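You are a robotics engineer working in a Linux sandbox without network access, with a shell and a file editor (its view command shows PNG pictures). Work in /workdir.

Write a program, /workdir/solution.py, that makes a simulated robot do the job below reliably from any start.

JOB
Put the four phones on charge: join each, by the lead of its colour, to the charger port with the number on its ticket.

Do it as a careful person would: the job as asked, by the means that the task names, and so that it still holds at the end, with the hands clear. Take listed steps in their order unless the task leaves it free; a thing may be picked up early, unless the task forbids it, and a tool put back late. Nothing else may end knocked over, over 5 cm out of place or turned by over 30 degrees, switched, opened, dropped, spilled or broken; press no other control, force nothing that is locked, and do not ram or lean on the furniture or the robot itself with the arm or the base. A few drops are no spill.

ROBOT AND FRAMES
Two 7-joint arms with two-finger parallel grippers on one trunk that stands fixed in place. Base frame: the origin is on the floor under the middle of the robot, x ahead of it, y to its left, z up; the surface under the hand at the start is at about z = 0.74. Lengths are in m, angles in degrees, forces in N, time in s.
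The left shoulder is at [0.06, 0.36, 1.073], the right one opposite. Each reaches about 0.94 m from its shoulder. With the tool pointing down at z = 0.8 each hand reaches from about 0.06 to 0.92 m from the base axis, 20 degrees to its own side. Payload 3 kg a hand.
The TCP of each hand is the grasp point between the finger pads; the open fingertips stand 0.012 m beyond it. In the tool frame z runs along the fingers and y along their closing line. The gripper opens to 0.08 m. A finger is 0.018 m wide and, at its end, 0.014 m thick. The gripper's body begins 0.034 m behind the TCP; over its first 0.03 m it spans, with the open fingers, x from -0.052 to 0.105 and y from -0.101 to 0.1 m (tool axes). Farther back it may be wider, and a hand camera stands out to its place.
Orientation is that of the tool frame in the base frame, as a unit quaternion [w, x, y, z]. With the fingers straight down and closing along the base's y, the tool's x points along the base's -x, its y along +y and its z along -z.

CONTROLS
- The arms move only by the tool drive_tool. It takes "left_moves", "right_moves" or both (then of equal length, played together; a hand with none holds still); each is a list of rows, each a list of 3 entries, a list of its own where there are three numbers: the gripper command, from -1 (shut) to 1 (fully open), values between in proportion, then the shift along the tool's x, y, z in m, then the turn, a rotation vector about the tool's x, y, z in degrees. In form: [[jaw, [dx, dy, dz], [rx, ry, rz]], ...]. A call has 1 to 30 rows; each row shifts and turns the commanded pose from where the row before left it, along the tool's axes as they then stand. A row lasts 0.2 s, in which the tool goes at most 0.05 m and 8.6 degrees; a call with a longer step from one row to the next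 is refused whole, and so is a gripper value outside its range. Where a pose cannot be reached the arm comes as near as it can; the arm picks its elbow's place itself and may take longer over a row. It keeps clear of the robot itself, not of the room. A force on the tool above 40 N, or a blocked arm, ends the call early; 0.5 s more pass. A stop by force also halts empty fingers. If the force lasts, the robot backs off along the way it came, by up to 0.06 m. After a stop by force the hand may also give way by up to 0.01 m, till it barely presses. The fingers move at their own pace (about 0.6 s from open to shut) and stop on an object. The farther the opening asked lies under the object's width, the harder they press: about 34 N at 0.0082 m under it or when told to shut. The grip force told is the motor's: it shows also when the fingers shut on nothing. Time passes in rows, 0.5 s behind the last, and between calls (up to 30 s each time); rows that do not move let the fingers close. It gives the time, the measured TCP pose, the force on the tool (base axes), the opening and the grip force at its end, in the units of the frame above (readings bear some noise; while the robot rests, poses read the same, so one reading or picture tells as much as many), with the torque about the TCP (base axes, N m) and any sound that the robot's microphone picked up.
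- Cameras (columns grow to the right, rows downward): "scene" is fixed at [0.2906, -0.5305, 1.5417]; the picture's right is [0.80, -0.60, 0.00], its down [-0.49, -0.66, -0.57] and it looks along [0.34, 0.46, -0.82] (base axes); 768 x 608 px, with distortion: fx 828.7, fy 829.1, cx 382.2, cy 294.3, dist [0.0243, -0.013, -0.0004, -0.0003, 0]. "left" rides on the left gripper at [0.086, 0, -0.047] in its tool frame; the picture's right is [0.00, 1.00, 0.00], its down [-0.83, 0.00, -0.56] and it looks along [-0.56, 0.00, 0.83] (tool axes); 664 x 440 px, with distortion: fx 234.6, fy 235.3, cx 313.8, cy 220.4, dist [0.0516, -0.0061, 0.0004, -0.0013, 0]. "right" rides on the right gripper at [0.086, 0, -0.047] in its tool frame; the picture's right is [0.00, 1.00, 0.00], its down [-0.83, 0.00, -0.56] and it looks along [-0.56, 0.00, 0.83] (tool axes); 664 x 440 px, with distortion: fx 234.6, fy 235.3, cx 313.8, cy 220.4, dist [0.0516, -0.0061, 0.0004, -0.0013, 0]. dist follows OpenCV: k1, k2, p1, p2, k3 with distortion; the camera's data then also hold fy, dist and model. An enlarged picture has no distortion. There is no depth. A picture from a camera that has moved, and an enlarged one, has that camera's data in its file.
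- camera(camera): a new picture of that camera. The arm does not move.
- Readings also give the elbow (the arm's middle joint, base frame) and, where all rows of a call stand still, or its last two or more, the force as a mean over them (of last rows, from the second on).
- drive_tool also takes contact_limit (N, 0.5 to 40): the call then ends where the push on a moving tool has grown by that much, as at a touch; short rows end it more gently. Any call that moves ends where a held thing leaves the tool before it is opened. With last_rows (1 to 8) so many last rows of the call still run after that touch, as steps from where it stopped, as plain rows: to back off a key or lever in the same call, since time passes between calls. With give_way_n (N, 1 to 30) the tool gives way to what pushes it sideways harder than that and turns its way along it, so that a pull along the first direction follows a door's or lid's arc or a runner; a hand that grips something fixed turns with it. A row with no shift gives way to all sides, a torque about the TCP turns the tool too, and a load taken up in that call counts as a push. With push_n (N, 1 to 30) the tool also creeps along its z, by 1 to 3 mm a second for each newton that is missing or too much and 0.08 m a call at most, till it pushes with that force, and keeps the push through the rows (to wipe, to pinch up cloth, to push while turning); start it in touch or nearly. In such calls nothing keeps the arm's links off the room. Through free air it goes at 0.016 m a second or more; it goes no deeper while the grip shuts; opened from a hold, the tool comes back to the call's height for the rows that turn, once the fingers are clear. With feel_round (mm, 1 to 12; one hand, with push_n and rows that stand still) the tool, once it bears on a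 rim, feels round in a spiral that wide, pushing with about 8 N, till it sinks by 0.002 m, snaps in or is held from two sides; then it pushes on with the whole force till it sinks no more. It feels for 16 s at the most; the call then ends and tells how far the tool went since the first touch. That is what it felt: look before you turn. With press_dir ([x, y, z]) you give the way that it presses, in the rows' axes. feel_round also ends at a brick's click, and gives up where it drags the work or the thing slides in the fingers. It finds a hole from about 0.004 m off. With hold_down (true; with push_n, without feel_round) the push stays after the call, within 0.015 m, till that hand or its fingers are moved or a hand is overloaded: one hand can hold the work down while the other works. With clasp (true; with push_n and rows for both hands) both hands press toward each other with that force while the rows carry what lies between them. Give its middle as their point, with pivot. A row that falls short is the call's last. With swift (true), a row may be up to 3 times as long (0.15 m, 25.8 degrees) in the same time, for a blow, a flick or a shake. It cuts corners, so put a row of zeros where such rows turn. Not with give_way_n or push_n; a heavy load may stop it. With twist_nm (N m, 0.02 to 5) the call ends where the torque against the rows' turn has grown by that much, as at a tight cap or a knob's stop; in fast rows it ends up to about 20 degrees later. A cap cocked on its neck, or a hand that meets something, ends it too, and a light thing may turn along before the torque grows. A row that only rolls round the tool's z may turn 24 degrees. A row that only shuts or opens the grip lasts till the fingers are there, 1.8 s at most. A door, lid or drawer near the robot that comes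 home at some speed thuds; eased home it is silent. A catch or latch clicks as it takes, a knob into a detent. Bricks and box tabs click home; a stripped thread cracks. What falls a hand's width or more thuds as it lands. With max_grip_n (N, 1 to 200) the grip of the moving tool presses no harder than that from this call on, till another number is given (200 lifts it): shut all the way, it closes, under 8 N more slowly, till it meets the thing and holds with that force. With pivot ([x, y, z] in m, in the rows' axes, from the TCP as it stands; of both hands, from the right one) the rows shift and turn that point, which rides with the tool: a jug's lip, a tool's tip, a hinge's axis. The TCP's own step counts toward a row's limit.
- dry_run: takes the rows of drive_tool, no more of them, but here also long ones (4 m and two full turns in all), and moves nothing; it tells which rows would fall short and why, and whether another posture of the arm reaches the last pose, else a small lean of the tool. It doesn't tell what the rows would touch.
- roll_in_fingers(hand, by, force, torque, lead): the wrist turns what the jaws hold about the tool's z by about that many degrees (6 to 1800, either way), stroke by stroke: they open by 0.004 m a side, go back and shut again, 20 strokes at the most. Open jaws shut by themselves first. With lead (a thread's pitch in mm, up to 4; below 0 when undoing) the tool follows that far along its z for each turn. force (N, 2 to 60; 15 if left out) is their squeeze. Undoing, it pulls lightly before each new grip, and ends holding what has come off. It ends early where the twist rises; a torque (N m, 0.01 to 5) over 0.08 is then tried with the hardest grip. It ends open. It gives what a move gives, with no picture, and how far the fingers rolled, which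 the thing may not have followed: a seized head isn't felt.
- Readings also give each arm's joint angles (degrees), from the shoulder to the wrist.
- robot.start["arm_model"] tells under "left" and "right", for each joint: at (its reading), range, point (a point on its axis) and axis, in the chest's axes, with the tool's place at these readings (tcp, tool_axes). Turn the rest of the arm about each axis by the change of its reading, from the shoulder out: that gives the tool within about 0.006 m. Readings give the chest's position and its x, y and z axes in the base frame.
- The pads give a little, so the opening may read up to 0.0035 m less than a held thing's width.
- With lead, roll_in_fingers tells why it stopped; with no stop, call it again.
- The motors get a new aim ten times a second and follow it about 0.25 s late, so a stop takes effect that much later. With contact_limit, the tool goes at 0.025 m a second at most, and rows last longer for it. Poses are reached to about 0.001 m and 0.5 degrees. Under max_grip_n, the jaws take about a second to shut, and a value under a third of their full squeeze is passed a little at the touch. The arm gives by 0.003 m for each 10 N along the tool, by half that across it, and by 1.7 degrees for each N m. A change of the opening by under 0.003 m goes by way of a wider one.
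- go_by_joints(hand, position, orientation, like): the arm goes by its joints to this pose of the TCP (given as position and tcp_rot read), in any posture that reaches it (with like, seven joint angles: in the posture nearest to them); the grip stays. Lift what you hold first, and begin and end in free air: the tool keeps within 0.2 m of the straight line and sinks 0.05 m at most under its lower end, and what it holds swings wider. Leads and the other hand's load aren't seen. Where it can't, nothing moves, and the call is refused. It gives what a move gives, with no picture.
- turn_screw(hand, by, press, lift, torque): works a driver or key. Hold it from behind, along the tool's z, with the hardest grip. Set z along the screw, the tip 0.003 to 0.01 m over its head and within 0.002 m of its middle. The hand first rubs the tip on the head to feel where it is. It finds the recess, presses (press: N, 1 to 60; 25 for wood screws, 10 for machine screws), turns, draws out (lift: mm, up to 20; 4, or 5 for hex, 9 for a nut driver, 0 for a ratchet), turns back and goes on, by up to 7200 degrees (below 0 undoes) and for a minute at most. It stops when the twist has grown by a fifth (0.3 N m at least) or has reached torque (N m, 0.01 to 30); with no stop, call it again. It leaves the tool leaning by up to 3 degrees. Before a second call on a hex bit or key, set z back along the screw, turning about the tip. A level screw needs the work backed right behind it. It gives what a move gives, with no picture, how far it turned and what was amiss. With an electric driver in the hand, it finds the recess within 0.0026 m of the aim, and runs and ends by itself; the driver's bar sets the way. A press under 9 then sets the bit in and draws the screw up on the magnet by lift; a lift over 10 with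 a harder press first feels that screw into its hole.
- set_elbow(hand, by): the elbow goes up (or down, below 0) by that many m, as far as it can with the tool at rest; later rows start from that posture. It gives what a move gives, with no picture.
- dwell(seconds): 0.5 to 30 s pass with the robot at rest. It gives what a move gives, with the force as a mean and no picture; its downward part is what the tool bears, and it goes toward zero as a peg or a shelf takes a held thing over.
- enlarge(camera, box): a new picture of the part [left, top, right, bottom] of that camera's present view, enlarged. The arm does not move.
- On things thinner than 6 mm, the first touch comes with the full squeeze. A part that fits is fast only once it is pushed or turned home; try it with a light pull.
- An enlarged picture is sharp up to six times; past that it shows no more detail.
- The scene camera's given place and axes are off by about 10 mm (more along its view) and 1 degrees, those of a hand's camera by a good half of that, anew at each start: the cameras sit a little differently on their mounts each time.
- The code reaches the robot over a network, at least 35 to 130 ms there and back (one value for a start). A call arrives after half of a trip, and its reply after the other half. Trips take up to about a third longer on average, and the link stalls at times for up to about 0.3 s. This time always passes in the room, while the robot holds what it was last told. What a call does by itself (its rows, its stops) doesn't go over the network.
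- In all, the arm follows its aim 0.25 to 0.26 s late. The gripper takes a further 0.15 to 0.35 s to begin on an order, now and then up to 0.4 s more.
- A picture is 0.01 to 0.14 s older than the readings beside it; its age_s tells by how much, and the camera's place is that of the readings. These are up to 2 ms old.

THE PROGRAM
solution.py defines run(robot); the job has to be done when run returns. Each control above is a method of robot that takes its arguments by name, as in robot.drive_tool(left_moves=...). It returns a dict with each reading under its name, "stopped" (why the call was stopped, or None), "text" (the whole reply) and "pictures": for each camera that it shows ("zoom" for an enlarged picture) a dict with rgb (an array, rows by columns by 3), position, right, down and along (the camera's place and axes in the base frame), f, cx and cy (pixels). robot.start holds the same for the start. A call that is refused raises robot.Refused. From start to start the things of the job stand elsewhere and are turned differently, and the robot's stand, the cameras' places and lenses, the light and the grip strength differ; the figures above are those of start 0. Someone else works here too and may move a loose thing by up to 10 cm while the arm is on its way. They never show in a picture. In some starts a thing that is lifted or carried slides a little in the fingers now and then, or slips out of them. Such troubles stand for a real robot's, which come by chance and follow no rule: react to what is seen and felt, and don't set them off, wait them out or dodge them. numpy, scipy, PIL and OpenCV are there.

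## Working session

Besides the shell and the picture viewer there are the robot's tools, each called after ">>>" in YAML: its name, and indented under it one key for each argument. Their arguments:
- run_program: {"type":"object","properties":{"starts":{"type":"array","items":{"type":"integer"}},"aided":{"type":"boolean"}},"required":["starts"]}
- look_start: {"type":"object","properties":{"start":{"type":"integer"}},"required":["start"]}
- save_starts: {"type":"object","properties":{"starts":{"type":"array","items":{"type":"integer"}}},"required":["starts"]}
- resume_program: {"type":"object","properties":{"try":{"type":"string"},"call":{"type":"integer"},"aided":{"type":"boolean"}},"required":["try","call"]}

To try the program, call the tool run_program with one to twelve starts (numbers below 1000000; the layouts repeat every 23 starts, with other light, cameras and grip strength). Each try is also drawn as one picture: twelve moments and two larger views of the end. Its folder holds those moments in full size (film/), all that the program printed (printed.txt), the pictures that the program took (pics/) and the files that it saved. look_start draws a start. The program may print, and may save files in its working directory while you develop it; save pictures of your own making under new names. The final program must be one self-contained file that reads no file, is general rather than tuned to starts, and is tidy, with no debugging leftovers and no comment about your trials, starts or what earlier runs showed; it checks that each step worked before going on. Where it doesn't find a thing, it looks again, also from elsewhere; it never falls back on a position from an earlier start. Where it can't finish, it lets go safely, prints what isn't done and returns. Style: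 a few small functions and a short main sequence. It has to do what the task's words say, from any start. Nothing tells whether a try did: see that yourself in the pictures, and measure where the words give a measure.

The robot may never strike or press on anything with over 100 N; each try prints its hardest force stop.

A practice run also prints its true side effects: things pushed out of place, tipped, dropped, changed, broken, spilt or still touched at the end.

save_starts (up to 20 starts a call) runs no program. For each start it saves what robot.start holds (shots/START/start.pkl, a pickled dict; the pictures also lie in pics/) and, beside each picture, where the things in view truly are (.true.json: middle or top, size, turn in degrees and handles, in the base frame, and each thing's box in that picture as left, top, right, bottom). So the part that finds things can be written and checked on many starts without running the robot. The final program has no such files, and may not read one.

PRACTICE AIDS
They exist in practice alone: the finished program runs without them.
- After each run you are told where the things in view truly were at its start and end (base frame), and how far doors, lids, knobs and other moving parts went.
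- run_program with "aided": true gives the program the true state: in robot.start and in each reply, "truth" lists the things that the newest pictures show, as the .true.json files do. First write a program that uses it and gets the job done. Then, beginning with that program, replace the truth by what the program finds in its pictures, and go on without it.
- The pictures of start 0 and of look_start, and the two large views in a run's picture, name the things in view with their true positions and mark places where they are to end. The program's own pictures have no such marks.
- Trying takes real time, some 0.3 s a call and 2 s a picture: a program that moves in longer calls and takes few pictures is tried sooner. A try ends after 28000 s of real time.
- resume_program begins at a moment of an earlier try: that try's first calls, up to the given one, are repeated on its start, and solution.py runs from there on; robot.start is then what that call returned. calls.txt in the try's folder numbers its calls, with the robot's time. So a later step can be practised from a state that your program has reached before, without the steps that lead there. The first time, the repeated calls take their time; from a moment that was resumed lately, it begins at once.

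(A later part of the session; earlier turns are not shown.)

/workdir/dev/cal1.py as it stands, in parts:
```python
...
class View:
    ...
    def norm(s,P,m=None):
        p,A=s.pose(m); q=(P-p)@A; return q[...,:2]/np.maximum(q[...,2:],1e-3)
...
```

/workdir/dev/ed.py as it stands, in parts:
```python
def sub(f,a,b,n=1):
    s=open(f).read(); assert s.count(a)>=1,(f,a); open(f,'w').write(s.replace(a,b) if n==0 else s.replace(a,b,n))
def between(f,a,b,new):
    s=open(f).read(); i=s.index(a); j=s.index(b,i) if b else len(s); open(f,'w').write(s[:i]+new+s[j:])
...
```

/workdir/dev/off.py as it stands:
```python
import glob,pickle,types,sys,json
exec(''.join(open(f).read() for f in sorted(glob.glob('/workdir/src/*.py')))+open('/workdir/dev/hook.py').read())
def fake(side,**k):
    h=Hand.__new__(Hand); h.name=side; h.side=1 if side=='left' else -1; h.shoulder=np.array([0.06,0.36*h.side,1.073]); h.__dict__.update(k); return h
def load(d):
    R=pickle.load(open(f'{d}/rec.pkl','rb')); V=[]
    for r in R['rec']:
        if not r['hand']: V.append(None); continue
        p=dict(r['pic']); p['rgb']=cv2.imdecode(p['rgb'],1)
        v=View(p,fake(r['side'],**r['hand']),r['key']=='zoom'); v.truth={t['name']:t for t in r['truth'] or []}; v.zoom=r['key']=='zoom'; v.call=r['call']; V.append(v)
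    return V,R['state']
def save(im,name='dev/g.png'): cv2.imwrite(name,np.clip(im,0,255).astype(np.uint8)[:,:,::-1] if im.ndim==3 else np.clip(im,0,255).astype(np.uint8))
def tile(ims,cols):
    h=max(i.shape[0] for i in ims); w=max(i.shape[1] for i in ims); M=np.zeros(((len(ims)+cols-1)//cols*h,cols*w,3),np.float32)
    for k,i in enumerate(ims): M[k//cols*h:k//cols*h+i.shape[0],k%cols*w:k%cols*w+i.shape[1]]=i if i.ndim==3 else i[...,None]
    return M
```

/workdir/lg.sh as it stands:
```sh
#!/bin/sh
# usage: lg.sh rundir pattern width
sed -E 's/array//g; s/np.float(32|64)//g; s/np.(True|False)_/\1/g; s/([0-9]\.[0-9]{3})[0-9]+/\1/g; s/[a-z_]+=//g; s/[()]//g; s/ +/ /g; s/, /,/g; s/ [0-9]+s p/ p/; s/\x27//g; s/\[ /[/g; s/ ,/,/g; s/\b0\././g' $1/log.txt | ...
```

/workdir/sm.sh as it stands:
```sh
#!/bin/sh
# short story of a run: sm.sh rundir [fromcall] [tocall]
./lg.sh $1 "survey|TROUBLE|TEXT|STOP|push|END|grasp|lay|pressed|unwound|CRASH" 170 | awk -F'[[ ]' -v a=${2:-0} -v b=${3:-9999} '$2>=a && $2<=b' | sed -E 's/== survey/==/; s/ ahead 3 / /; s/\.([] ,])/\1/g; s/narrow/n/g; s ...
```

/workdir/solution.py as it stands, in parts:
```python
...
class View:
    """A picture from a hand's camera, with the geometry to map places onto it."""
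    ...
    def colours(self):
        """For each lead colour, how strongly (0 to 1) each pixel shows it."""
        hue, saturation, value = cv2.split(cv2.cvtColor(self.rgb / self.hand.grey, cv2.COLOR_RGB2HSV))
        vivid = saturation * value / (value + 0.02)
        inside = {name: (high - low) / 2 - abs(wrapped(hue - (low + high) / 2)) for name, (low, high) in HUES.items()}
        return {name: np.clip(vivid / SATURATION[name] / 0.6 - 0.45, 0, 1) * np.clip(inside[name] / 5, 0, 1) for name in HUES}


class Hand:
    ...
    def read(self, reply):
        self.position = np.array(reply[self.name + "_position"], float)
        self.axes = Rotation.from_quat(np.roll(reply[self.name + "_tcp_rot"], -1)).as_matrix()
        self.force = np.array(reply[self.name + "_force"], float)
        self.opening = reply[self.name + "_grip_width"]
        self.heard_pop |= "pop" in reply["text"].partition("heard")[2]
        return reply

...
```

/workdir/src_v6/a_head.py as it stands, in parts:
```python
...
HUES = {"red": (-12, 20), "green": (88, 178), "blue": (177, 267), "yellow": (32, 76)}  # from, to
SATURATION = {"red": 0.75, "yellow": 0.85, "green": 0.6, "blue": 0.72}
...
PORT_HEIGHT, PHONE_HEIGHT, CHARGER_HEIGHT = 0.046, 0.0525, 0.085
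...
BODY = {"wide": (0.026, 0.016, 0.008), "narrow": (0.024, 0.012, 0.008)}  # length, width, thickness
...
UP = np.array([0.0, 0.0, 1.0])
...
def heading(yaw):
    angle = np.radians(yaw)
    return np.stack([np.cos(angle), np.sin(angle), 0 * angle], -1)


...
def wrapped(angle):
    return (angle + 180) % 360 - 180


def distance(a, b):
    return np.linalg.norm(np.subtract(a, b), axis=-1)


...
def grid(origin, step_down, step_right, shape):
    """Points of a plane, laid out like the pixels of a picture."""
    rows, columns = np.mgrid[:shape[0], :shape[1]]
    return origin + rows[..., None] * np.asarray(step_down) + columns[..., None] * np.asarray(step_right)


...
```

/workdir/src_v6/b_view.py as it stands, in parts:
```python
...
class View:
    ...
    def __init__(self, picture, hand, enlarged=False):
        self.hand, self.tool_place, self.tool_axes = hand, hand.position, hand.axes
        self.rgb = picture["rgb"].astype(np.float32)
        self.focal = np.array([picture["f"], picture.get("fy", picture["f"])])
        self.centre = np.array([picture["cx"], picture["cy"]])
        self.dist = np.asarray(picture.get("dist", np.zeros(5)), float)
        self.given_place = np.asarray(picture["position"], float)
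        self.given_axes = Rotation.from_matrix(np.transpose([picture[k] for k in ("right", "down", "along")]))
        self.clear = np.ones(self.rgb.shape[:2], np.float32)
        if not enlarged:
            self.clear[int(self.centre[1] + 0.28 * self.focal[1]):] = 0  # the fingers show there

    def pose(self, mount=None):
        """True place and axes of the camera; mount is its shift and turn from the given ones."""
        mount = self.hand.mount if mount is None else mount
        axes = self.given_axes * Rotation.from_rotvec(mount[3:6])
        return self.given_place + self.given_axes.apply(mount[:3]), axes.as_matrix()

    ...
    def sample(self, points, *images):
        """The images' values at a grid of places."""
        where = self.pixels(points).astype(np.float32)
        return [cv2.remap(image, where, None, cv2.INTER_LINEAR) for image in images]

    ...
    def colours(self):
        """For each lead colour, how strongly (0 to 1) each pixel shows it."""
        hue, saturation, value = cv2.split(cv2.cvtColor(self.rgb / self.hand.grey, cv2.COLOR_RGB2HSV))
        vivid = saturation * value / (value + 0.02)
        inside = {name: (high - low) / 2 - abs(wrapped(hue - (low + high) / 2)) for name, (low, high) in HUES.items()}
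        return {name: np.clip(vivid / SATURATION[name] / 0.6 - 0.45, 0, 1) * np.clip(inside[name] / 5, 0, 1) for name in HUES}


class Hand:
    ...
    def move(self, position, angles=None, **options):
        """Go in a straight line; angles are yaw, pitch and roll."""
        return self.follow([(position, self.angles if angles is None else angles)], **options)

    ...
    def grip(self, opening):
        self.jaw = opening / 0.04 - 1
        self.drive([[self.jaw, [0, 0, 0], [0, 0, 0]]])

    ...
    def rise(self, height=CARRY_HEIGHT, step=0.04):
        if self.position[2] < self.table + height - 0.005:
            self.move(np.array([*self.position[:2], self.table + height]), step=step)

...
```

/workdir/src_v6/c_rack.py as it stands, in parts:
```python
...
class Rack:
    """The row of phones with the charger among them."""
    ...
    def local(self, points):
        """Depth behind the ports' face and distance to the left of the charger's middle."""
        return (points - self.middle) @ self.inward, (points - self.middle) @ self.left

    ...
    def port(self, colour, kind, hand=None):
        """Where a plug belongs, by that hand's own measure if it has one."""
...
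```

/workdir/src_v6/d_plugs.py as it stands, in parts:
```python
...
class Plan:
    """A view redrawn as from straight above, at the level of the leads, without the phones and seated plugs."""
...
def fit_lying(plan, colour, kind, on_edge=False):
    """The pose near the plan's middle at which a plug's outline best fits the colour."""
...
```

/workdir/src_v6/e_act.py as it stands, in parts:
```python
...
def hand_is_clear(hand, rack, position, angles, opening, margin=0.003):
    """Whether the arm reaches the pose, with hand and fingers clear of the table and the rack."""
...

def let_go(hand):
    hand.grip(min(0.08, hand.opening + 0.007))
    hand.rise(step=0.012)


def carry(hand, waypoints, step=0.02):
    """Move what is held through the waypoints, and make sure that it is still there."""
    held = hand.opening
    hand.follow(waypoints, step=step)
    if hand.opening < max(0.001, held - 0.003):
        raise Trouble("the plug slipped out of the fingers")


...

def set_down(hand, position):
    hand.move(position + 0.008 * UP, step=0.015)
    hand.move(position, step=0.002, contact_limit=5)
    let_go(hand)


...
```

```bash
cd /workdir && f() { awk -F'[[ ]' -v a=$2 -v b=$3 '$2>=a && $2<=b' runs/024_start$1/log.txt | grep -E "close|hold|gripped|push|TROUBLE|STOP" | sed -E 's/np.float64//g; s/array//g; s/np.float32//g' | cut -c1-250; echo; }; f 14 302 333; f 14 397 428; f 43 393 424; f 13 217 245; grep -h "hold" runs/02[34]_start*/log.txt | wc -l; grep -h " hold " runs/02[34]_start*/log.txt | sed -E 's/.*\] ([0-9.e-]+) \(.*/\1/' | sort -g | awk '{a[NR]=$1} END{print a[int(NR*.5)], a[int(NR*.9)], a[int(NR*.95)], a[NR]}'; grep -h " close " runs/02[34]_start*/log.txt | grep -v "on_edge=True" | sed -E 's/.*misfit=np.float32\(([0-9.]+)\).*/\1/' | sort -g | awk '{a[NR]=$1}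 END{print NR, a[int(NR*.5)], a[int(NR*.9)], a[int(NR*.95)], a[int(NR*.98)], a[NR]}'
```

```text
[306 527s p50] close Plug(colour='red', kind='wide', place=([0.6643, 0.2526, 0.7443]), yaw=(-18.0), misfit=(0.10679429), on_edge=False) [0.11, 0.46, 0.29, 0.49] ('TRUE', ([-0.3 , 0.4 , -0.3071]), (0.0), 90, [0.74, 0.749])
[312 537s p50] gripped 0.0154 [-0.2 0.7 0.7]
[321 562s p51] hold [-2.8691 12.2654 3.874 ] from [-3.1519 11.4011 10. ] 0.4289 ('TRUE', ([-2.1919, 0.3985, 12.1213]), 67, 0.0)

[401 685s p62] close Plug(colour='green', kind='wide', place=([ 0.6713, -0.4352, 0.7434]), yaw=(-18.0), misfit=(0.097516716), on_edge=False) [0.1, 0.46, 0.27, 0.46] ('TRUE', ([-0.3 , 0.2 , 0.6222]), (179.0), 90, [0.74, 0.748])
[407 695s p62] gripped 0.0151 [ 0.4 -0.6 -0.8]
[416 721s p63] hold [ -1.9907 13.9093 -10.4271] from [-3.1519 11.4011 10. ] 4.822 ('TRUE', ([-2.7512, 0.6618, 14.7639]), 92, 180.0)

[397 687s p61] close Plug(colour='green', kind='wide', place=([ 0.6426, -0.3655, 0.7439]), yaw=(10.5), misfit=(0.111437246), on_edge=False) [0.11, 0.45, 0.27, 0.47] ('TRUE', ([-0.6 , -0.5 , 0.1331]), (-179.5), 90, [0.74, 0.748])
[403 699s p61] gripped 0.0152 [0.4 1. 0.7]
[412 724s p62] hold [-7.7476 18.0544 34.786 ] from [-7.8312 16.5382 24. ] 1.267 ('TRUE', ([-7.2031, -0.324 , 15.7483]), 48, 181.0)

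[221 408s p38] close Plug(colour='yellow', kind='narrow', place=([0.6729, 0.145 , 0.7445]), yaw=(42.0), misfit=(0.46527898), on_edge=False) [0.47, 0.6] ('TRUE', ([-0.9 , -1. , -0.459]), (-179.0), 90, [0.74, 0.748])
[221 408s p38] TROUBLE the narrow yellow plug is not where it was
[233 425s p41] close Plug(colour='yellow', kind='narrow', place=([0.6725, 0.1449, 0.7445]), yaw=(42.0), misfit=(0.40298936), on_edge=False) [0.4, 0.57] ('TRUE', ([-0.5 , -0.9 , -0.459]), (-179.0), 90, [0.74, 0.748])
[241 438s p41] gripped 0.011 [-0.5 -0.9 -0.7]
[245 444s p42] hold [-3.0524 11.96 8.3925] from [-3.1519 11.4011 10. ] 0.04102 ('TRUE', ([-2.427 , 0.1489, 12.771 ]), 65, 180.0)

156
0.06486 0.4079 1.267 5.573
242 0.10772497 0.16514741 0.23723601 0.39774024 0.46527898
```

```bash
cd /workdir && cat dev/top.py | head -40; cat > dev/t30.py <<'E'
import sys,pickle,cv2,numpy as np
exec(open('solution.py').read())
run_,idxs=sys.argv[1],[int(a) for a in sys.argv[2].split(',')]
R=pickle.load(open(f'runs/{run_}/rec.pkl','rb'))
class H: pass
ims=[]
for i in idxs:
    r=R['rec'][i-1]; h=H(); h.__dict__.update(r['hand']); pic=dict(r['pic'],rgb=cv2.imdecode(r['pic']['rgb'],1))
    v=View(pic,h,r['key']=='zoom'); print(i,h.grey)
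    c=np.dstack([v.colours['red']+v.colours['yellow'],v.colours['green']+v.colours['yellow'],v.colours['blue']]).clip(0,1)*255
    ims.append(np.hstack([v.rgb,c]).astype(np.uint8))
cv2.imwrite('dev/g.png',np.vstack([cv2.resize(i,(1328,440)) for i in ims])[:,:,::-1])
E
python dev/t30.py 024_start13 38,27
```

```text
# usage: top.py cols scale run:idx,idx ...  (idx = second picture of a survey pair, as in the log)
exec(open('/workdir/dev/off.py').read())
cols=int(sys.argv[1]); sc=float(sys.argv[2]); ims=[]
def load1(R,k):
    r=R['rec'][k-1]; p=dict(r['pic']); p['rgb']=cv2.imdecode(p['rgb'],1)
    return View(p,fake(r['side'],**r['hand']),r['key']=='zoom')
for a in sys.argv[3:]:
    d,ks=a.split(':'); R=pickle.load(open(f'/workdir/runs/{d.replace("_","_start")}/rec.pkl','rb')); rack=Rack(**R['state']['rack'])
    for k in map(int,ks.split(',')):
        px=0.001/sc; H,W=int(0.36/px),int(1.1/px)
        pts=grid(np.array([*(rack.middle+0.09*rack.inward+0.55*rack.left)[:2],0.744]),-px*rack.inward,-px*rack.left,(H,W))
        vs=sorted([load1(R,k-1),load1(R,k)],key=lambda v:-v.hand.side)
        A,B=[v.sample(pts,v.rgb/v.hand.grey*130)[0] for v in vs]
        im=np.clip(np.where((np.arange(W)<W//2)[None,:,None],A,B),0,255).astype(np.uint8).copy()
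        for l in np.arange(-.5,.51,.1):
            for dd in (0,-.1,-.2): cv2.drawMarker(im,(int((0.55-l)/px),int((0.09-dd)/px)),(255,255,255),0,4,1)
        cv2.putText(im,f'{d}:{k}',(3,14),0,0.45,(255,255,255),1); ims.append(im)
save(tile(ims,cols),'/workdir/dev/g.png')
38 [182.2588 169.5566 158.    ]
27 [166.1484 159.0117 149.1191]
```

View /workdir/dev/g.png

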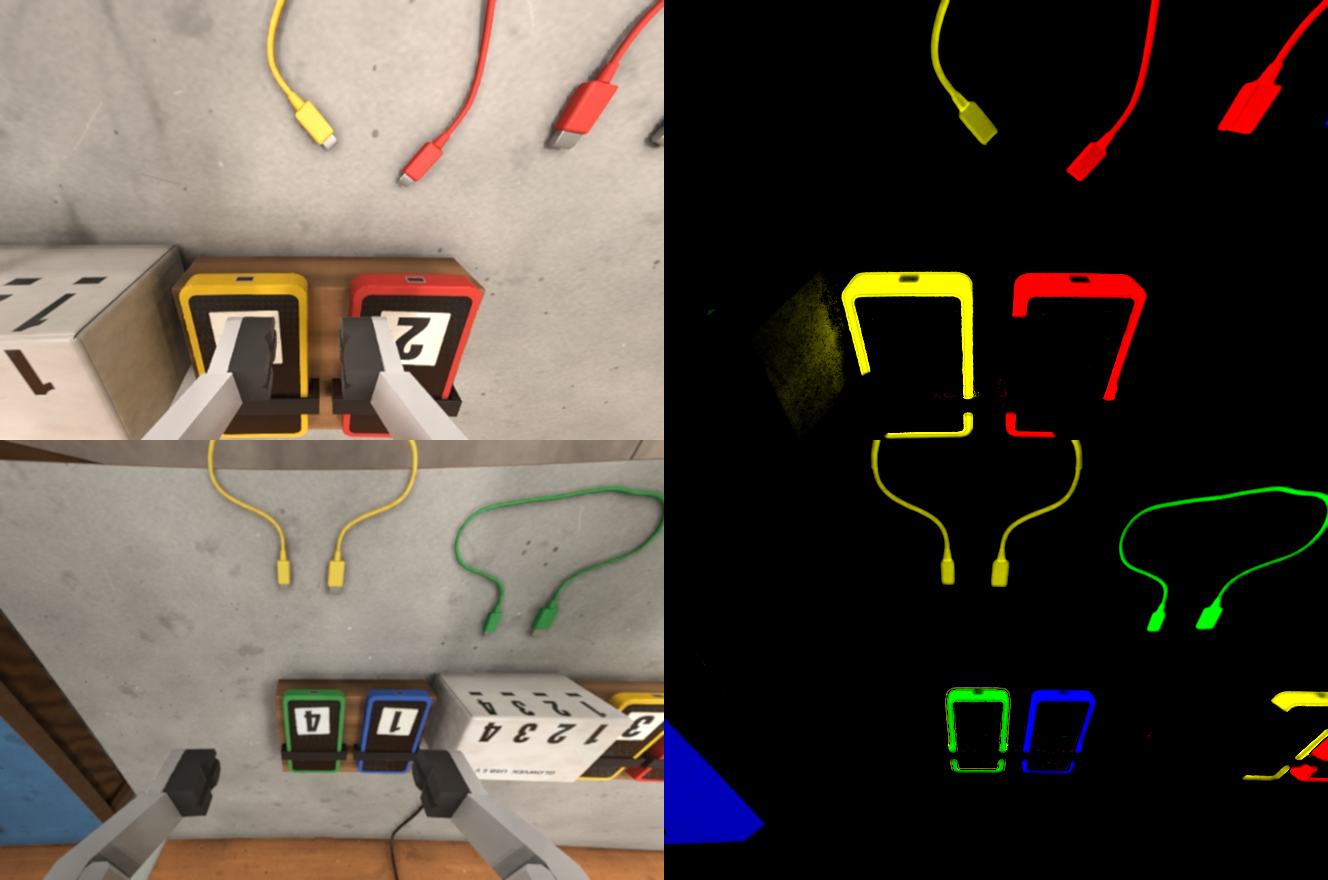

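```bash
cd /workdir && cat dev/off.py; cat > dev/t31.py <<'E'
exec(open('/workdir/dev/off.py').read())
import glob
for d in sorted(glob.glob('runs/02[034]_start*')+glob.glob('runs/018_start*')):
    R=pickle.load(open(d+'/rec.pkl','rb')); out={c:[] for c in HUES}; hs={c:[] for c in HUES}; val=[]
    for r in R['rec'][19::2]:
        if r['key']=='zoom' or not r['truth']: continue
        p=dict(r['pic']); p['rgb']=cv2.imdecode(p['rgb'],1); v=View(p,fake(r['side'],**r['hand']))
        for t in r['truth']:
            w=t['name'].split()
            if w[-1]!='plug' or t['centre'][2]>0.746 or abs(t['tilt']-90)>8: continue
            c=np.array(t['centre'])+[0,0,.004]
            if distance(c[:2],v.pose()[0][:2])>0.2: continue
            pts=grid(c-[.002,.002,0],[.001,0,0],[0,.001,0],(5,5)); rgb,cl=v.sample(pts,v.rgb/v.hand.grey,v.clear)
            if cl.min()<1: continue
            h,s,vv=cv2.cvtColor(np.median(rgb.reshape(-1,3),0)[None,None].astype(np.float32),cv2.COLOR_RGB2HSV)[0,0]
            out[w[1]].append(s/SATURATION[w[1]]); hs[w[1]].append(wrapped(h) if w[1]=='red' else h)
    print(d[5:].replace('start',''),' | '.join(f"{c[0]} {np.percentile(out[c],5):.2f} {np.median(out[c]):.2f} h{np.percentile(hs[c],5):.0f}..{np.percentile(hs[c],95):.0f}" if out[c] else c for c in HUES))
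E
python dev/t31.py
```

```text
import glob,pickle,types,sys,json
exec(''.join(open(f).read() for f in sorted(glob.glob('/workdir/src/*.py')))+open('/workdir/dev/hook.py').read())
def fake(side,**k):
    h=Hand.__new__(Hand); h.name=side; h.side=1 if side=='left' else -1; h.shoulder=np.array([0.06,0.36*h.side,1.073]); h.__dict__.update(k); return h
def load(d):
    R=pickle.load(open(f'{d}/rec.pkl','rb')); V=[]
    for r in R['rec']:
        if not r['hand']: V.append(None); continue
        p=dict(r['pic']); p['rgb']=cv2.imdecode(p['rgb'],1)
        v=View(p,fake(r['side'],**r['hand']),r['key']=='zoom'); v.truth={t['name']:t for t in r['truth'] or []}; v.zoom=r['key']=='zoom'; v.call=r['call']; V.append(v)
    return V,R['state']
def save(im,name='dev/g.png'): cv2.imwrite(name,np.clip(im,0,255).astype(np.uint8)[:,:,::-1] if im.ndim==3 else np.clip(im,0,255).astype(np.uint8))
def tile(ims,cols):
    h=max(i.shape[0] for i in ims); w=max(i.shape[1] for i in ims); M=np.zeros(((len(ims)+cols-1)//cols*h,cols*w,3),np.float32)
    for k,i in enumerate(ims): M[k//cols*h:k//cols*h+i.shape[0],k%cols*w:k%cols*w+i.shape[1]]=i if i.ndim==3 else i[...,None]
    return M
018_0 r 0.85 0.91 h2..3 | g 0.80 0.91 h132..134 | b 0.91 0.93 h222..223 | y 0.78 0.86 h47..48
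018_1 r 0.89 0.97 h2..3 | g 0.84 0.92 h132..133 | b 0.90 0.91 h222..223 | y 0.78 0.83 h47..49
018_10 r 0.91 0.94 h2..3 | g 0.93 1.04 h133..136 | b 0.91 0.96 h222..223 | y 0.87 0.91 h45..47
018_3 red | g 0.97 0.97 h133..134 | b 0.88 0.89 h223..223 | y 0.75 0.89 h47..61
020_3 r 0.83 0.93 h1..3 | g 0.83 0.97 h132..133 | b 0.83 0.88 h223..223 | y 0.70 0.78 h47..52
020_4 r 0.78 0.89 h2..4 | g 0.83 0.94 h132..133 | b 0.84 0.90 h222..222 | y 0.55 0.75 h50..63
020_5 r 0.88 0.96 h2..3 | g 0.82 0.98 h132..134 | b 0.89 0.96 h223..224 | y 0.82 0.91 h46..48
020_6 r 0.88 0.89 h3..3 | g 0.84 0.98 h132..134 | b 0.82 0.87 h222..223 | y 0.70 0.83 h45..52
023_11 r 0.85 0.89 h1..3 | g 0.80 0.92 h131..132 | b 0.87 0.94 h222..223 | y 0.83 0.90 h45..48
023_4 r 0.88 0.92 h3..3 | g 0.84 0.93 h132..133 | b 0.86 0.92 h221..223 | y 0.61 0.74 h53..60
023_6 r 0.86 0.91 h3..3 | g 0.72 0.96 h132..134 | b 0.87 0.91 h221..222 | y 0.69 0.81 h48..52
023_7 r 0.89 0.94 h2..3 | g 0.83 0.99 h133..134 | b 0.89 0.94 h222..223 | y 0.90 0.96 h47..48
023_8 r 0.87 0.91 h2..3 | g 0.82 0.92 h132..133 | b 0.93 0.97 h222..223 | y 0.85 0.90 h45..58
023_9 r 0.88 0.92 h2..3 | g 0.89 0.97 h134..136 | b 0.88 0.95 h221..222 | y 0.82 0.89 h46..48
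024_12 r 0.90 0.94 h2..3 | g 0.92 0.98 h132..133 | b 0.89 0.96 h222..223 | y 0.87 0.96 h46..47
024_13 r 0.79 0.87 h2..3 | g 0.84 0.96 h132..133 | b 0.86 0.93 h220..222 | y 0.63 0.72 h48..59
024_14 r 0.82 0.91 h1..2 | g 0.90 0.95 h133..134 | b 0.90 0.96 h221..222 | y 0.78 0.88 h46..49
024_15 r 0.87 0.92 h2..3 | g 0.87 0.94 h132..133 | b 0.89 0.93 h221..223 | y 0.78 0.87 h47..48
024_16 r 0.83 0.92 h2..3 | g 0.92 0.97 h132..133 | b 0.92 0.98 h222..223 | y 0.68 0.84 h47..61
024_17 r 0.83 0.95 h2..3 | g 0.89 0.92 h132..133 | b 0.88 0.95 h221..222 | y 0.50 0.66 h50..60
024_18 r 0.88 0.91 h2..3 | g 0.89 0.96 h133..134 | b 0.94 0.96 h222..223 | y 0.84 0.90 h46..47
024_2 r 0.90 0.94 h2..3 | g 0.94 0.97 h132..133 | b 0.91 0.95 h222..223 | y 0.89 0.94 h46..46
024_21 r 0.89 0.91 h2..3 | g 0.95 0.99 h133..134 | b 0.91 0.95 h222..223 | y 0.86 0.91 h47..47
024_22 r 0.86 0.95 h2..3 | g 0.89 0.94 h132..134 | b 0.93 0.96 h222..223 | y 0.78 0.88 h47..48
024_42 r 0.83 0.90 h2..3 | g 0.79 0.96 h132..134 | b 0.89 0.96 h222..223 | y 0.85 0.91 h47..48
024_43 r 0.90 0.93 h2..2 | g 0.88 0.91 h133..133 | b 0.91 0.96 h221..222 | y 0.76 0.83 h46..48
```

```bash
cd /workdir && cat > dev/t32.py <<'E'
exec(open('/workdir/dev/off.py').read())
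rows=[]
for d in ['024_start17','024_start13','020_start4','023_start4','024_start16','023_start6','024_start12']:
    R=pickle.load(open('runs/'+d+'/rec.pkl','rb'))
    for k,r in enumerate(R['rec']):
        if k<19 or r['key']=='zoom' or not r['truth']: continue
        p=dict(r['pic']); p['rgb']=cv2.imdecode(p['rgb'],1); v=View(p,fake(r['side'],**r['hand']))
        for t in r['truth']:
            w=t['name'].split()
            if w[-1]!='plug' or w[1]!='yellow' or abs(t['tilt']-90)>8: continue
            c=np.array(t['centre'])+[0,0,.004]
            if distance(c[:2],v.pose()[0][:2])>0.2: continue
            pts=grid(c-[.002,.002,0],[.001,0,0],[0,.001,0],(5,5)); rgb,cl,st=v.sample(pts,v.rgb,v.clear,v.colours['yellow'])
            if cl.min()<1: continue
            rows.append((np.median(st),d,k+1,w[0],np.median(rgb.reshape(-1,3),0).round(),v.hand.grey.round(),np.median(v.rgb[:280].reshape(-1,3),0),round(c[2],3)))
rows.sort(key=lambda r:r[0])
for r in rows[:14]+rows[14::12]: print('%.2f'%r[0],*r[1:])
E
python dev/t32.py; ./sm.sh runs/024_start17 | grep yellow
```

```text
0.36 024_start17 28 narrow [254. 255. 144.] [183. 183. 178.] [192. 188. 179.] 0.748
0.38 024_start17 34 wide [255. 255. 142.] [183. 183. 178.] [190. 188. 177.] 0.748
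0.43 020_start4 40 narrow [255. 245. 119.] [172. 160. 143.] [192. 180. 158.] 0.749
0.48 020_start4 43 narrow [252. 226. 109.] [172. 160. 143.] [178. 167. 147.] 0.749
0.53 020_start4 40 wide [255. 240. 106.] [172. 160. 143.] [192. 180. 158.] 0.749
0.54 024_start13 38 narrow [255. 246. 112.] [182. 170. 158.] [196. 180. 165.] 0.748
0.55 024_start17 37 narrow [255. 242. 119.] [183. 183. 178.] [183. 179. 167.] 0.748
0.55 023_start4 40 wide [255. 238. 103.] [172. 160. 143.] [193. 181. 160.] 0.75
0.56 023_start4 40 narrow [255. 238. 101.] [172. 160. 143.] [193. 181. 160.] 0.748
0.59 024_start17 37 wide [255. 241. 115.] [183. 183. 178.] [183. 179. 167.] 0.748
0.59 020_start4 43 wide [253. 223.  97.] [172. 160. 143.] [178. 167. 147.] 0.749
0.59 024_start17 35 wide [255. 255. 114.] [183. 183. 178.] [205. 203. 192.] 0.748
0.60 024_start17 24 narrow [255. 245. 113.] [183. 183. 178.] [180. 179. 170.] 0.748
0.61 024_start17 29 wide [255. 255. 112.] [183. 183. 178.] [201. 199. 189.] 0.748
0.61 024_start13 41 narrow [247. 219.  97.] [182. 170. 158.] [174. 159. 146.] 0.748
0.69 024_start13 34 narrow [237. 213.  88.] [166. 159. 149.] [179. 172. 159.] 0.748
0.74 023_start6 45 narrow [255. 224.  86.] [166. 161. 145.] [174. 163. 146.] 0.748
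0.77 023_start4 37 wide [255. 218.  78.] [172. 160. 143.] [186. 175. 155.] 0.75
0.83 024_start16 32 wide [255. 239.  72.] [166. 154. 137.] [200. 184. 165.] 0.748
0.85 020_start4 91 narrow [255. 220.  67.] [184. 170. 149.] [173. 154. 133.] 0.79
0.89 023_start6 20 narrow [252. 211.  64.] [155. 147. 127.] [177. 167. 146.] 0.748
0.93 024_start13 72 narrow [255. 216.  66.] [166. 159. 149.] [163. 153. 141.] 0.79
0.97 024_start17 73 narrow [247. 206.  59.] [158. 153. 142.] [174. 165. 153.] 0.79
1.00 024_start17 71 wide [252. 213.  58.] [183. 183. 178.] [175. 172. 166.] 0.79
1.00 024_start13 73 wide [225. 174.  40.] [182. 170. 158.] [171. 156. 143.] 0.79
1.00 020_start4 90 wide [228. 178.  34.] [172. 160. 143.] [161. 149. 133.] 0.79
1.00 024_start16 27 wide [255. 213.  49.] [166. 154. 137.] [181. 166. 148.] 0.748
1.00 024_start16 75 wide [255. 203.  47.] [166. 154. 137.] [183. 169. 152.] 0.79
1.00 024_start16 90 narrow [254. 193.  34.] [159. 148. 131.] [172. 158. 140.] 0.79
1.00 023_start6 20 wide [242. 193.  40.] [155. 147. 127.] [177. 167. 146.] 0.748
1.00 024_start12 29 wide [229. 182.  40.] [144. 139. 125.] [148. 143. 127.] 0.748
1.00 024_start12 59 narrow [220. 167.  29.] [138. 131. 118.] [158. 147. 132.] 0.79
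1.00 024_start12 74 narrow [202. 155.  42.] [138. 131. 118.] [146. 136. 121.] 0.79
[124 p27] == yellow 0 [w,[-79,-329],-12,.38,n,[-91,-384],-14,.4] | r 0 [-13 10] | lay aside [-97 -477]
[207 p36] == yellow 0 [w,[-94,-421],-15,.41,n,[-61,-489],-39,.36] | r 0 [-15 10] | Ln [-88 179] | IN
[240 p40] == yellow 0 [n,[-88,182],40,.21] | l 0 [40 10] | IN
```

```bash
cd /workdir && cat dev/t25.py; cat dev/ed.py; cat > dev/t33.py <<'E'
# offline check of close fits and seated checks against truth
exec(open('/workdir/dev/off.py').read())
import re
from multiprocessing import Pool
def one(d):
    R=pickle.load(open(d+'/rec.pkl','rb')); rack=Rack(**R['state']['rack']); out=[]
    for line in open(d+'/log.txt'):
        m=re.match(r"\[\d+ \d+s p(\d+)\] (close Plug\(colour='(\w+)', kind='(\w+)'|seated\? \('(\w+)', '(\w+)'\))",line)
        if not m: continue
        r=R['rec'][int(m[1])-1]; p=dict(r['pic']); p['rgb']=cv2.imdecode(p['rgb'],1); h=fake(r['side'],**r['hand']); v=View(p,h)
        col,kind=(m[3],m[4]) if m[3] else (m[5],m[6])
        t={t['name']:t for t in r['truth'] or []}.get(f'{kind} {col} plug')
        if not t: continue
        c=np.array(t['centre'])
        if m[3]:
            if abs(t['tilt']-90)>10 or c[2]>0.748: continue
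            patch=Plan(v,replace(rack,seated=set()),c,(0.045,0.045),0.0005)
            f=fit_lying(patch,col,kind); o=fit_lying(patch,col,[k for k in BODY if k!=kind][0]); 
            e=(c-f.place)@np.array([heading(f.yaw),heading(f.yaw+90)]).T*1000
            out.append(('close',col,kind,f.misfit,e[0],e[1],(t['yaw']+90-f.yaw+90)%180-90,d[5:],m[1]))
        else:
            h.ports=R['state']['ports'][h.side<0]
            home=rack.port(col,kind,h)-BODY[kind][0]/2*rack.inward
            s=fit_lying(Plan(v,replace(rack,seated=set()),home,(0.033,0.033),0.0004,home[2]-h.table),col,kind)
            de,le=np.subtract(rack.local(s.place),rack.local(home))*1000
            out.append(('seat',col,kind,s.misfit,de,le,s.yaw-rack.yaw,d[5:],m[1]))
    return out
ds=sorted(sum([glob.glob(f'runs/{a}_start*') for a in sys.argv[1:]],[]))
rows=sum(Pool(4).map(one,ds),[])
for what in ('close','seat'):
    for col,kind in product(HUES,BODY):
        rs=[r for r in rows if r[:3]==(what,col,kind)]; a=np.array([r[3:7] for r in rs]); w=max(rs,key=lambda r:r[3])
        print(what,col,kind,len(a),'misfit %.2f max %.2f'%(np.median(a[:,0]),a[:,0].max()),w[7:],'along %.1f..%.1f across %.1f..%.1f yaw %.1f..%.1f'%tuple(f(a[:,k]) for k in (1,2,3) for f in (np.min,np.max)))
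E
nproc; time python dev/t33.py 023 024
```

```text
# all zoom pictures with logged holds: refit offline, compare with truth
exec(open('/workdir/dev/off.py').read())
import re
bad=[];errs=[]
_n=note
def note(*a): LAST[:]=a
LAST=[]
for d in sorted(sum([glob.glob(f'/workdir/runs/{p}_start*') for p in sys.argv[1:]],[])):
    R=pickle.load(open(d+'/rec.pkl','rb'))
    prior=None
    for l in open(d+'/log.txt'):
        if '] grasp' in l: prior=None
        if '] hold' not in l: continue
        k=int(re.search(r' p(\d+)\]',l).group(1)); n=[float(x) for x in re.findall(r'-?\d+\.?\d*(?:e-?\d+)?',l.split('hold',1)[1])]
        if prior is None: prior=np.array(n[3:6])/[1000,1000,1]
        r=R['rec'][k-1]; p=dict(r['pic']); p['rgb']=cv2.imdecode(p['rgb'],1); v=View(p,fake(r['side'],**r['hand']),True)
        T=[t for t in r['truth'] or [] if t['name'].endswith('plug')]
        if not T: continue
        t=min(T,key=lambda t:distance(t['centre'],v.tool_place)); kind,colour,_=t['name'].split()
        if distance(t['centre'],v.tool_place)>0.03: continue
        SHOWN.clear(); x=see_hold(v,Plug(colour,kind,None,0),prior)
        true=(np.array(t['centre'])-v.tool_place)@v.tool_axes; tp=72-t['tilt']
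        f=LAST[1]/[1000,1000,1]
        # error at the tongue's tip, in height, when set level by the measured hold
        L=BODY[kind][0]/2+TONGUE[kind]
        A=tool_axes(0,f[2]); e=A@(true*[1,0,1]-[f[0],0,f[1]]); tip=e[2]-L*np.sin(np.radians(tp-f[2]))
        errs.append((tip*1000,f[2]-tp,LAST[4],x is None))
        if abs(tip)>0.0018 or abs(f[2]-tp)>7 or x is None:
            im=cv2.resize(SHOWN[-1],(330,220)); cv2.putText(im,f'{d[-11:]} {k} {tip*1000:.1f} {f[2]:.0f}/{tp} c{LAST[4]:.1f}',(2,12),0,.42,(255,255,255),1); bad.append(im)
e=np.array(errs); ok=e[:,3]==0
print(len(e),'rejected',(~ok).sum(),'tip',np.round(np.percentile(e[ok,0],[0,5,25,50,75,95,100]),1),'pitch',np.round(np.percentile(e[ok,1],[0,5,50,95,100]),1),'bad',len(bad))
if bad: save(tile(bad[:20],5),'/workdir/dev/g.png')
def sub(f,a,b,n=1):
    s=open(f).read(); assert s.count(a)>=1,(f,a); open(f,'w').write(s.replace(a,b) if n==0 else s.replace(a,b,n))
def between(f,a,b,new):
    s=open(f).read(); i=s.index(a); j=s.index(b,i) if b else len(s); open(f,'w').write(s[:i]+new+s[j:])
H,V,C,D,E,Z=['/workdir/src/'+n for n in ('a_head.py','b_view.py','c_rack.py','d_plugs.py','e_act.py','z_main.py')]
2
close red wide 40 misfit 0.09 max 0.16 ('024_start13', '53') along -0.7..1.0 across -1.0..1.1 yaw -1.0..1.5
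close red narrow 19 misfit 0.10 max 0.17 ('024_start13', '57') along -1.8..-0.7 across -0.7..1.2 yaw -1.5..1.0
close green wide 51 misfit 0.11 max 0.14 ('024_start17', '34') along -1.0..1.2 across -1.1..1.0 yaw -1.0..1.5
close green narrow 18 misfit 0.11 max 0.13 ('023_start9', '63') along -1.7..-0.1 across -1.0..0.7 yaw -1.0..1.0
close blue wide 37 misfit 0.10 max 0.18 ('023_start6', '49') along -1.0..1.1 across -1.0..1.1 yaw -1.5..1.0
close blue narrow 18 misfit 0.09 max 0.12 ('023_start9', '47') along -2.0..-0.4 across -0.8..0.9 yaw -1.0..1.0
close yellow wide 36 misfit 0.13 max 0.43 ('023_start4', '40') along -1.0..0.9 across -1.5..0.7 yaw -1.5..1.0
close yellow narrow 20 misfit 0.15 max 0.47 ('024_start13', '38') along -1.8..-0.3 across -0.9..1.0 yaw -1.0..1.0
seat red wide 18 misfit 0.09 max 0.11 ('023_start9', '69') along 0.0..0.8 across -0.4..0.4 yaw -1.5..1.5
seat red narrow 18 misfit 0.18 max 0.22 ('023_start9', '72') along 0.0..1.2 across -0.4..0.4 yaw -0.0..1.5
seat green wide 18 misfit 0.11 max 0.13 ('024_start22', '66') along -0.0..0.8 across -0.4..0.8 yaw -0.0..1.5
seat green narrow 18 misfit 0.18 max 0.20 ('024_start13', '68') along 0.0..1.2 across -0.4..0.8 yaw -1.4..0.1
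seat blue wide 19 misfit 0.10 max 0.11 ('024_start16', '77') along 0.0..1.2 across -0.8..0.0 yaw -1.5..1.5
seat blue narrow 19 misfit 0.19 max 0.22 ('024_start22', '65') along 0.0..0.8 across -0.8..0.8 yaw -0.1..0.1
seat yellow wide 19 misfit 0.10 max 0.18 ('024_start13', '71') along -0.0..0.8 across -0.0..0.8 yaw -1.5..0.1
seat yellow narrow 19 misfit 0.24 max 0.32 ('023_start4', '76') along -0.0..0.4 across -0.8..0.4 yaw -1.5..1.5
real	1m12.259s
user	2m5.346s
sys	0m1.654s
```

```bash
cd /workdir && python dev/t25.py 023 024; python - <<'E'
exec(open('dev/ed.py').read())
sub(V,"""        vivid = saturation * value / (value + 0.02)
""","""        glare = np.clip((self.rgb.max(2) - 215) / 30, 0, 1)  # it pales the colours
        vivid = saturation * value / (value + 0.02) + 1.5 * glare * (saturation - 0.17).clip(min=0)
""")
E
python dev/t25.py 023 024; python dev/t33.py 023 024
```

```text
156 rejected 3 tip [-2.2 -1.6 -0.8 -0.4  0.2  1.2  5.7] pitch [-3.  -1.3  0.3  2.  10.8] bad 7
156 rejected 3 tip [-2.2 -1.6 -0.8 -0.4  0.2  1.2  5.7] pitch [-3.  -1.3  0.3  2.  10.8] bad 7
close red wide 40 misfit 0.09 max 0.11 ('023_start9', '51') along -0.7..1.0 across -1.0..1.1 yaw -1.0..1.5
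close red narrow 19 misfit 0.10 max 0.13 ('023_start6', '61') along -1.8..-0.7 across -0.7..1.2 yaw -1.5..1.0
close green wide 51 misfit 0.11 max 0.14 ('024_start17', '34') along -1.0..1.2 across -1.1..1.0 yaw -1.0..1.5
close green narrow 18 misfit 0.11 max 0.13 ('023_start9', '63') along -1.7..-0.1 across -1.0..0.7 yaw -1.0..1.0
close blue wide 37 misfit 0.10 max 0.18 ('023_start6', '49') along -1.0..1.1 across -1.0..1.1 yaw -1.5..1.0
close blue narrow 18 misfit 0.09 max 0.12 ('023_start9', '47') along -2.0..-0.4 across -0.8..0.9 yaw -1.0..1.0
close yellow wide 36 misfit 0.10 max 0.13 ('023_start8', '28') along -1.0..0.9 across -1.5..0.7 yaw -1.5..1.0
close yellow narrow 20 misfit 0.11 max 0.22 ('023_start11', '38') along -1.8..-0.3 across -0.9..1.0 yaw -1.0..1.0
seat red wide 18 misfit 0.09 max 0.11 ('023_start9', '69') along 0.0..0.8 across -0.4..0.4 yaw -1.5..1.5
seat red narrow 18 misfit 0.18 max 0.22 ('023_start9', '72') along 0.0..1.2 across -0.4..0.4 yaw -0.0..1.5
seat green wide 18 misfit 0.11 max 0.13 ('024_start22', '66') along -0.0..0.8 across -0.4..0.8 yaw -0.0..1.5
seat green narrow 18 misfit 0.18 max 0.20 ('024_start13', '68') along 0.0..1.2 across -0.4..0.8 yaw -1.4..0.1
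seat blue wide 19 misfit 0.10 max 0.11 ('024_start16', '77') along 0.0..1.2 across -0.8..0.0 yaw -1.5..1.5
seat blue narrow 19 misfit 0.19 max 0.22 ('024_start22', '65') along 0.0..0.8 across -0.8..0.8 yaw -0.1..0.1
seat yellow wide 19 misfit 0.09 max 0.11 ('023_start9', '68') along -0.0..0.8 across -0.0..0.8 yaw -1.5..0.1
seat yellow narrow 19 misfit 0.23 max 0.27 ('024_start42', '74') along -0.4..0.4 across -0.8..0.4 yaw -1.5..1.5
```

```bash
cd /workdir && python - <<'E'
exec(open('dev/ed.py').read())
between(E,"def let_go(hand):","def carry(hand",'''def let_go(hand, rack):
    """Open the fingers a little and, as soon as there is room, wide, so that nothing stays hanging in them."""
    hand.grip(min(0.08, hand.opening + 0.007))
    hand.move(hand.position + 0.02 * UP, step=0.012)
    if not hand_is_clear(hand, rack, hand.position, hand.angles, 0.045):
        hand.rise(step=0.012)
    hand.grip(max(0.045, hand.opening))
    hand.rise(step=0.02)


''')
sub(E,"let_go(hand)\n","let_go(hand, rack)\n",0)
sub(E,"def set_down(hand, position)","def set_down(hand, rack, position)")
sub(E,"set_down(hand, position)","set_down(hand, rack, position)",0)
E
grep -n "let_go\|set_down" src/*.py; grep -h "held thing left" runs/0[12]*_start*/trace.txt | cut -c1-130
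```

```text
src/e_act.py:208:def let_go(hand, rack):
src/e_act.py:268:def set_down(hand, rack, position):
src/e_act.py:271:    let_go(hand, rack)
src/e_act.py:285:            return set_down(hand, rack, position)
src/e_act.py:326:            let_go(hand, rack)
src/e_act.py:347:    let_go(hand, rack)
src/e_act.py:359:            set_down(hand, rack, position)
src/e_act.py:361:            let_go(hand, rack)
120 right n6 jaw -1.00 d [ 74.6  -0.3 -18.3] lim None -> [0.7061, -0.1441, 0.834] F [-0.6, -1.0, -0.5] w 0.0 J [ 24  38  -5 104  -
106 right n30 jaw -1.00 d [-240.3  -70.5 -331.6] lim None -> [0.6412, -0.3566, 0.8446] F [-0.3, -0.2, 0.3] w 0.0001 J [ 38  29 -35
528 right n6 jaw -1.00 d [-35.4  -0.1 -79.5] lim None -> [0.6731, -0.3992, 0.8426] F [0.4, 0.5, 1.0] w 0.0 J [ 15  29 -17 128   0 
152 left n14 jaw -1.00 d [78.5  6.3 29.7] lim None -> [0.7244, 0.1442, 0.8486] F [-0.1, 0.1, 1.2] w 0.0 J [ 34  40 -17  99   3  34
168 right n6 jaw -1.00 d [-26.5   0.1 -85.3] lim None -> [0.7066, -0.1475, 0.8442] F [-0.3, 0.2, -0.3] w 0.0002 J [ 31  36 -13 107
367 left n7 jaw -1.00 d [-15.5  -0.1 -89.4] lim None -> [0.6584, 0.2783, 0.8276] F [0.2, -0.6, 0.2] w 0.0001 J [ 30  32 -21 116   
412 left n11 jaw -1.00 d [27.9 21.2 25.9] lim None -> [0.6859, 0.1999, 0.8467] F [0.3, -0.2, -0.3] w 0.0001 J [ 28  32 -13 112   1
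```

```bash
cd /workdir && sed -n '366,368p;474,478p' runs/024_start16/calls.txt | cut -c1-260; ls runs/024_start16 | grep -v "jpg" ; ls runs/024_start16/pics | head -3; ls runs/024_start16/pics | wc -l; du -sh runs; df -h /workdir | tail -1; python -m pyflakes --version; python -m flake8 --version; python -m pylint --version
```

```text
366 644.5 s drive_tool
367 646.5 s drive_tool
368 648.0 s dwell
474 818.7 s dwell
475 818.8 s camera
476 822.1 s go_by_joints
477 825.1 s drive_tool
478 826.9 s drive_tool
calls.txt
film
film.png
log.txt
pics
printed.txt
rec.pkl
solution.py
trace.txt
000_left.json
000_left.png
000_right.json
216
3.8G	runs
/dev/vda        252G  5.3G   76G   7% /
python3.13: No module named pyflakes
python3.13: No module named flake8
python3.13: No module named pylint
```

```bash
cd /workdir && grep -H "TEXT\|REFUSED" runs/02[034]_start*/log.txt | cut -c6-200; grep -h "edge" runs/024_start*/log.txt | grep "\] edge" | awk '{printf "%s ", $5}'; echo; grep -h "calibrated" runs/02[34]_start*/log.txt | awk '{print $6, $7}' | sort -g -k2 | sed -n '1p;18p;$p'; grep -h "calibrated" runs/02[34]_start*/log.txt | awk '{print $6}' | sort -g | head -3;  grep -h "tickets" runs/02[34]_start*/log.txt | cut -d']' -f3 | tr -d '[' | tr ' ' '\n' | grep . | sort -g | head -3
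```

```text
020_start3/log.txt:[314 553s p51] TEXT ['heard: pop']
020_start3/log.txt:[402 690s p63] TEXT ['heard: pop']
020_start3/log.txt:[494 850s p75] TEXT ['heard: pop']
020_start3/log.txt:[697 1178s p101] TEXT ['heard: thud']
020_start3/log.txt:[758 1268s p109] TEXT ['heard: pop']
020_start3/log.txt:[949 1544s p132] TEXT ['heard: pop']
020_start3/log.txt:[1104 1778s p153] TEXT ['heard: pop']
020_start5/log.txt:[299 542s p47] TEXT ['heard: pop']
020_start5/log.txt:[307 557s p48] TEXT ['heard: thud']
024_start16/log.txt:[476 822s p74] TEXT ['heard: pop, thud']
-0.212 -0.212 -0.212 -0.236 -0.212 -0.212 -0.212 -0.228 -0.212 -0.212 -0.212 -0.234 
6006 0.08667
5582 0.1308
6052 0.2222
2730
2868
3144
0.9392
0.9438
0.9441
```

```bash
cd /workdir && cat > dev/t34.py <<'E'
exec(open('/workdir/dev/off.py').read())
ims=[]
for d in sorted(glob.glob('runs/02[034]_start*')):
    R=pickle.load(open(d+'/rec.pkl','rb')); rack=Rack(**R['state']['rack']); r=R['rec'][18]
    p=dict(r['pic']); p['rgb']=cv2.imdecode(p['rgb'],1); v=View(p,fake(r['side'],**r['hand']))
    depths=np.arange(-0.3,-0.14,0.002)
    corner = rack.middle + depths[0] * rack.inward - (PORT_HEIGHT * UP + (0.15 - 0.2) * rack.left)
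    pts = grid(corner, 0.002 * rack.inward, 0.003 * rack.left, (len(depths), 100))
    im=v.sample(pts,v.rgb)[0]
    prof=np.median(np.log(im+20),axis=1); st=np.linalg.norm(prof[4:]-prof[:-4],axis=1)
    strong=np.flatnonzero(st>min(0.25,0.5*st.max())).max(); k=strong-4+st[strong-4:strong+1].argmax()
    print(d[5:],round(rack.edge,3),round(depths[2+k],3),st.max().round(2),st[k].round(2),st[strong+3:].max().round(2))
    im=cv2.resize(im[::-1],None,fx=3,fy=2.5); cv2.putText(im,f'{d[5:]} {rack.edge:.3f}',(2,12),0,.45,(255,0,0),1); ims.append(im)
save(tile(ims,6))
E
python dev/t34.py
```

```text
020_start3 -0.212 -0.212 1.24 1.24 0.17
020_start4 -0.212 -0.212 0.89 0.89 0.04
020_start5 -0.212 -0.212 0.98 0.98 0.02
020_start6 -0.212 -0.212 0.97 0.97 0.15
023_start11 -0.212 -0.208 0.84 0.48 0.11
023_start4 -0.212 -0.212 0.82 0.82 0.03
023_start6 -0.212 -0.212 1.04 1.04 0.17
023_start7 -0.212 -0.212 0.81 0.81 0.07
023_start8 -0.212 -0.212 1.05 1.05 0.06
023_start9 -0.212 -0.212 1.05 1.05 0.07
024_start12 -0.212 -0.19 0.74 0.55 0.15
024_start13 -0.212 -0.19 0.88 0.31 0.18
024_start14 -0.212 -0.212 0.79 0.79 0.15
024_start15 -0.236 -0.212 0.75 0.69 0.15
024_start16 -0.212 -0.212 0.75 0.75 0.21
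024_start17 -0.212 -0.212 1.04 1.04 0.09
024_start18 -0.212 -0.212 0.87 0.87 0.11
024_start2 -0.228 -0.21 0.79 0.74 0.08Traceback (most recent call last):
  File "/workdir/dev/t34.py", line 12, in <module>
    print(d[5:],round(rack.edge,3),round(depths[2+k],3),st.max().round(2),st[k].round(2),st[strong+3:].max().round(2))
                                                                                         ~~~~~~~~~~~~~~~~~^^
    return umr_maximum(a, axis, None, out, keepdims, initial, where)
ValueError: zero-size array to reduction operation maximum which has no identity
```

View /workdir/dev/g.png

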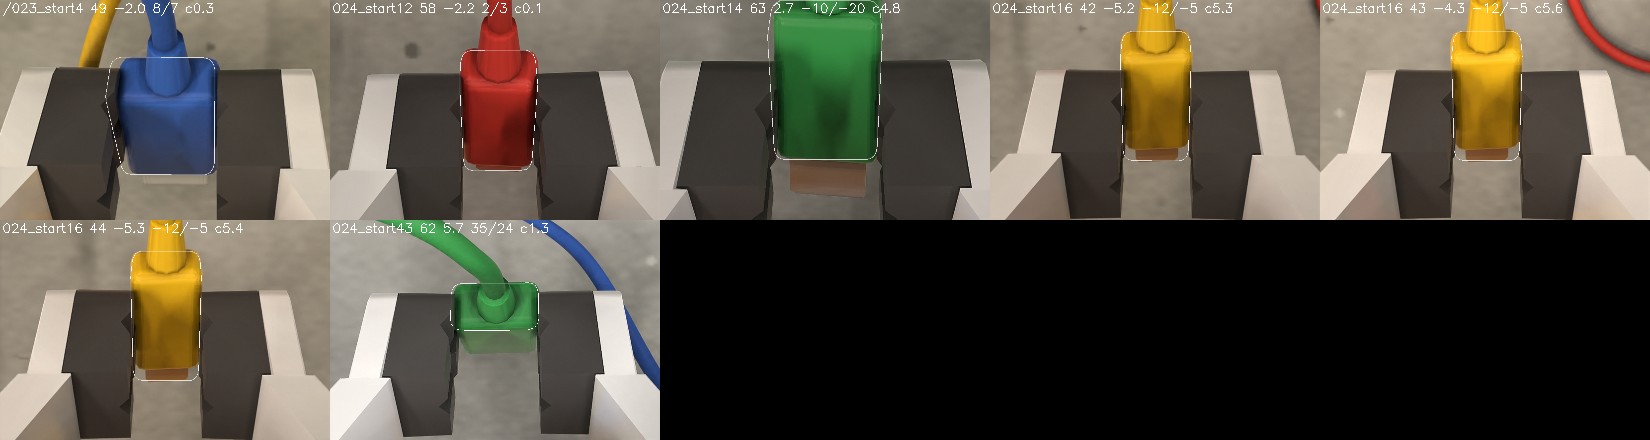

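```bash
cd /workdir && sed -i 's/^    print(d\[5:\].*$//' dev/t34.py && python dev/t34.py
```

```text
(no output)
```

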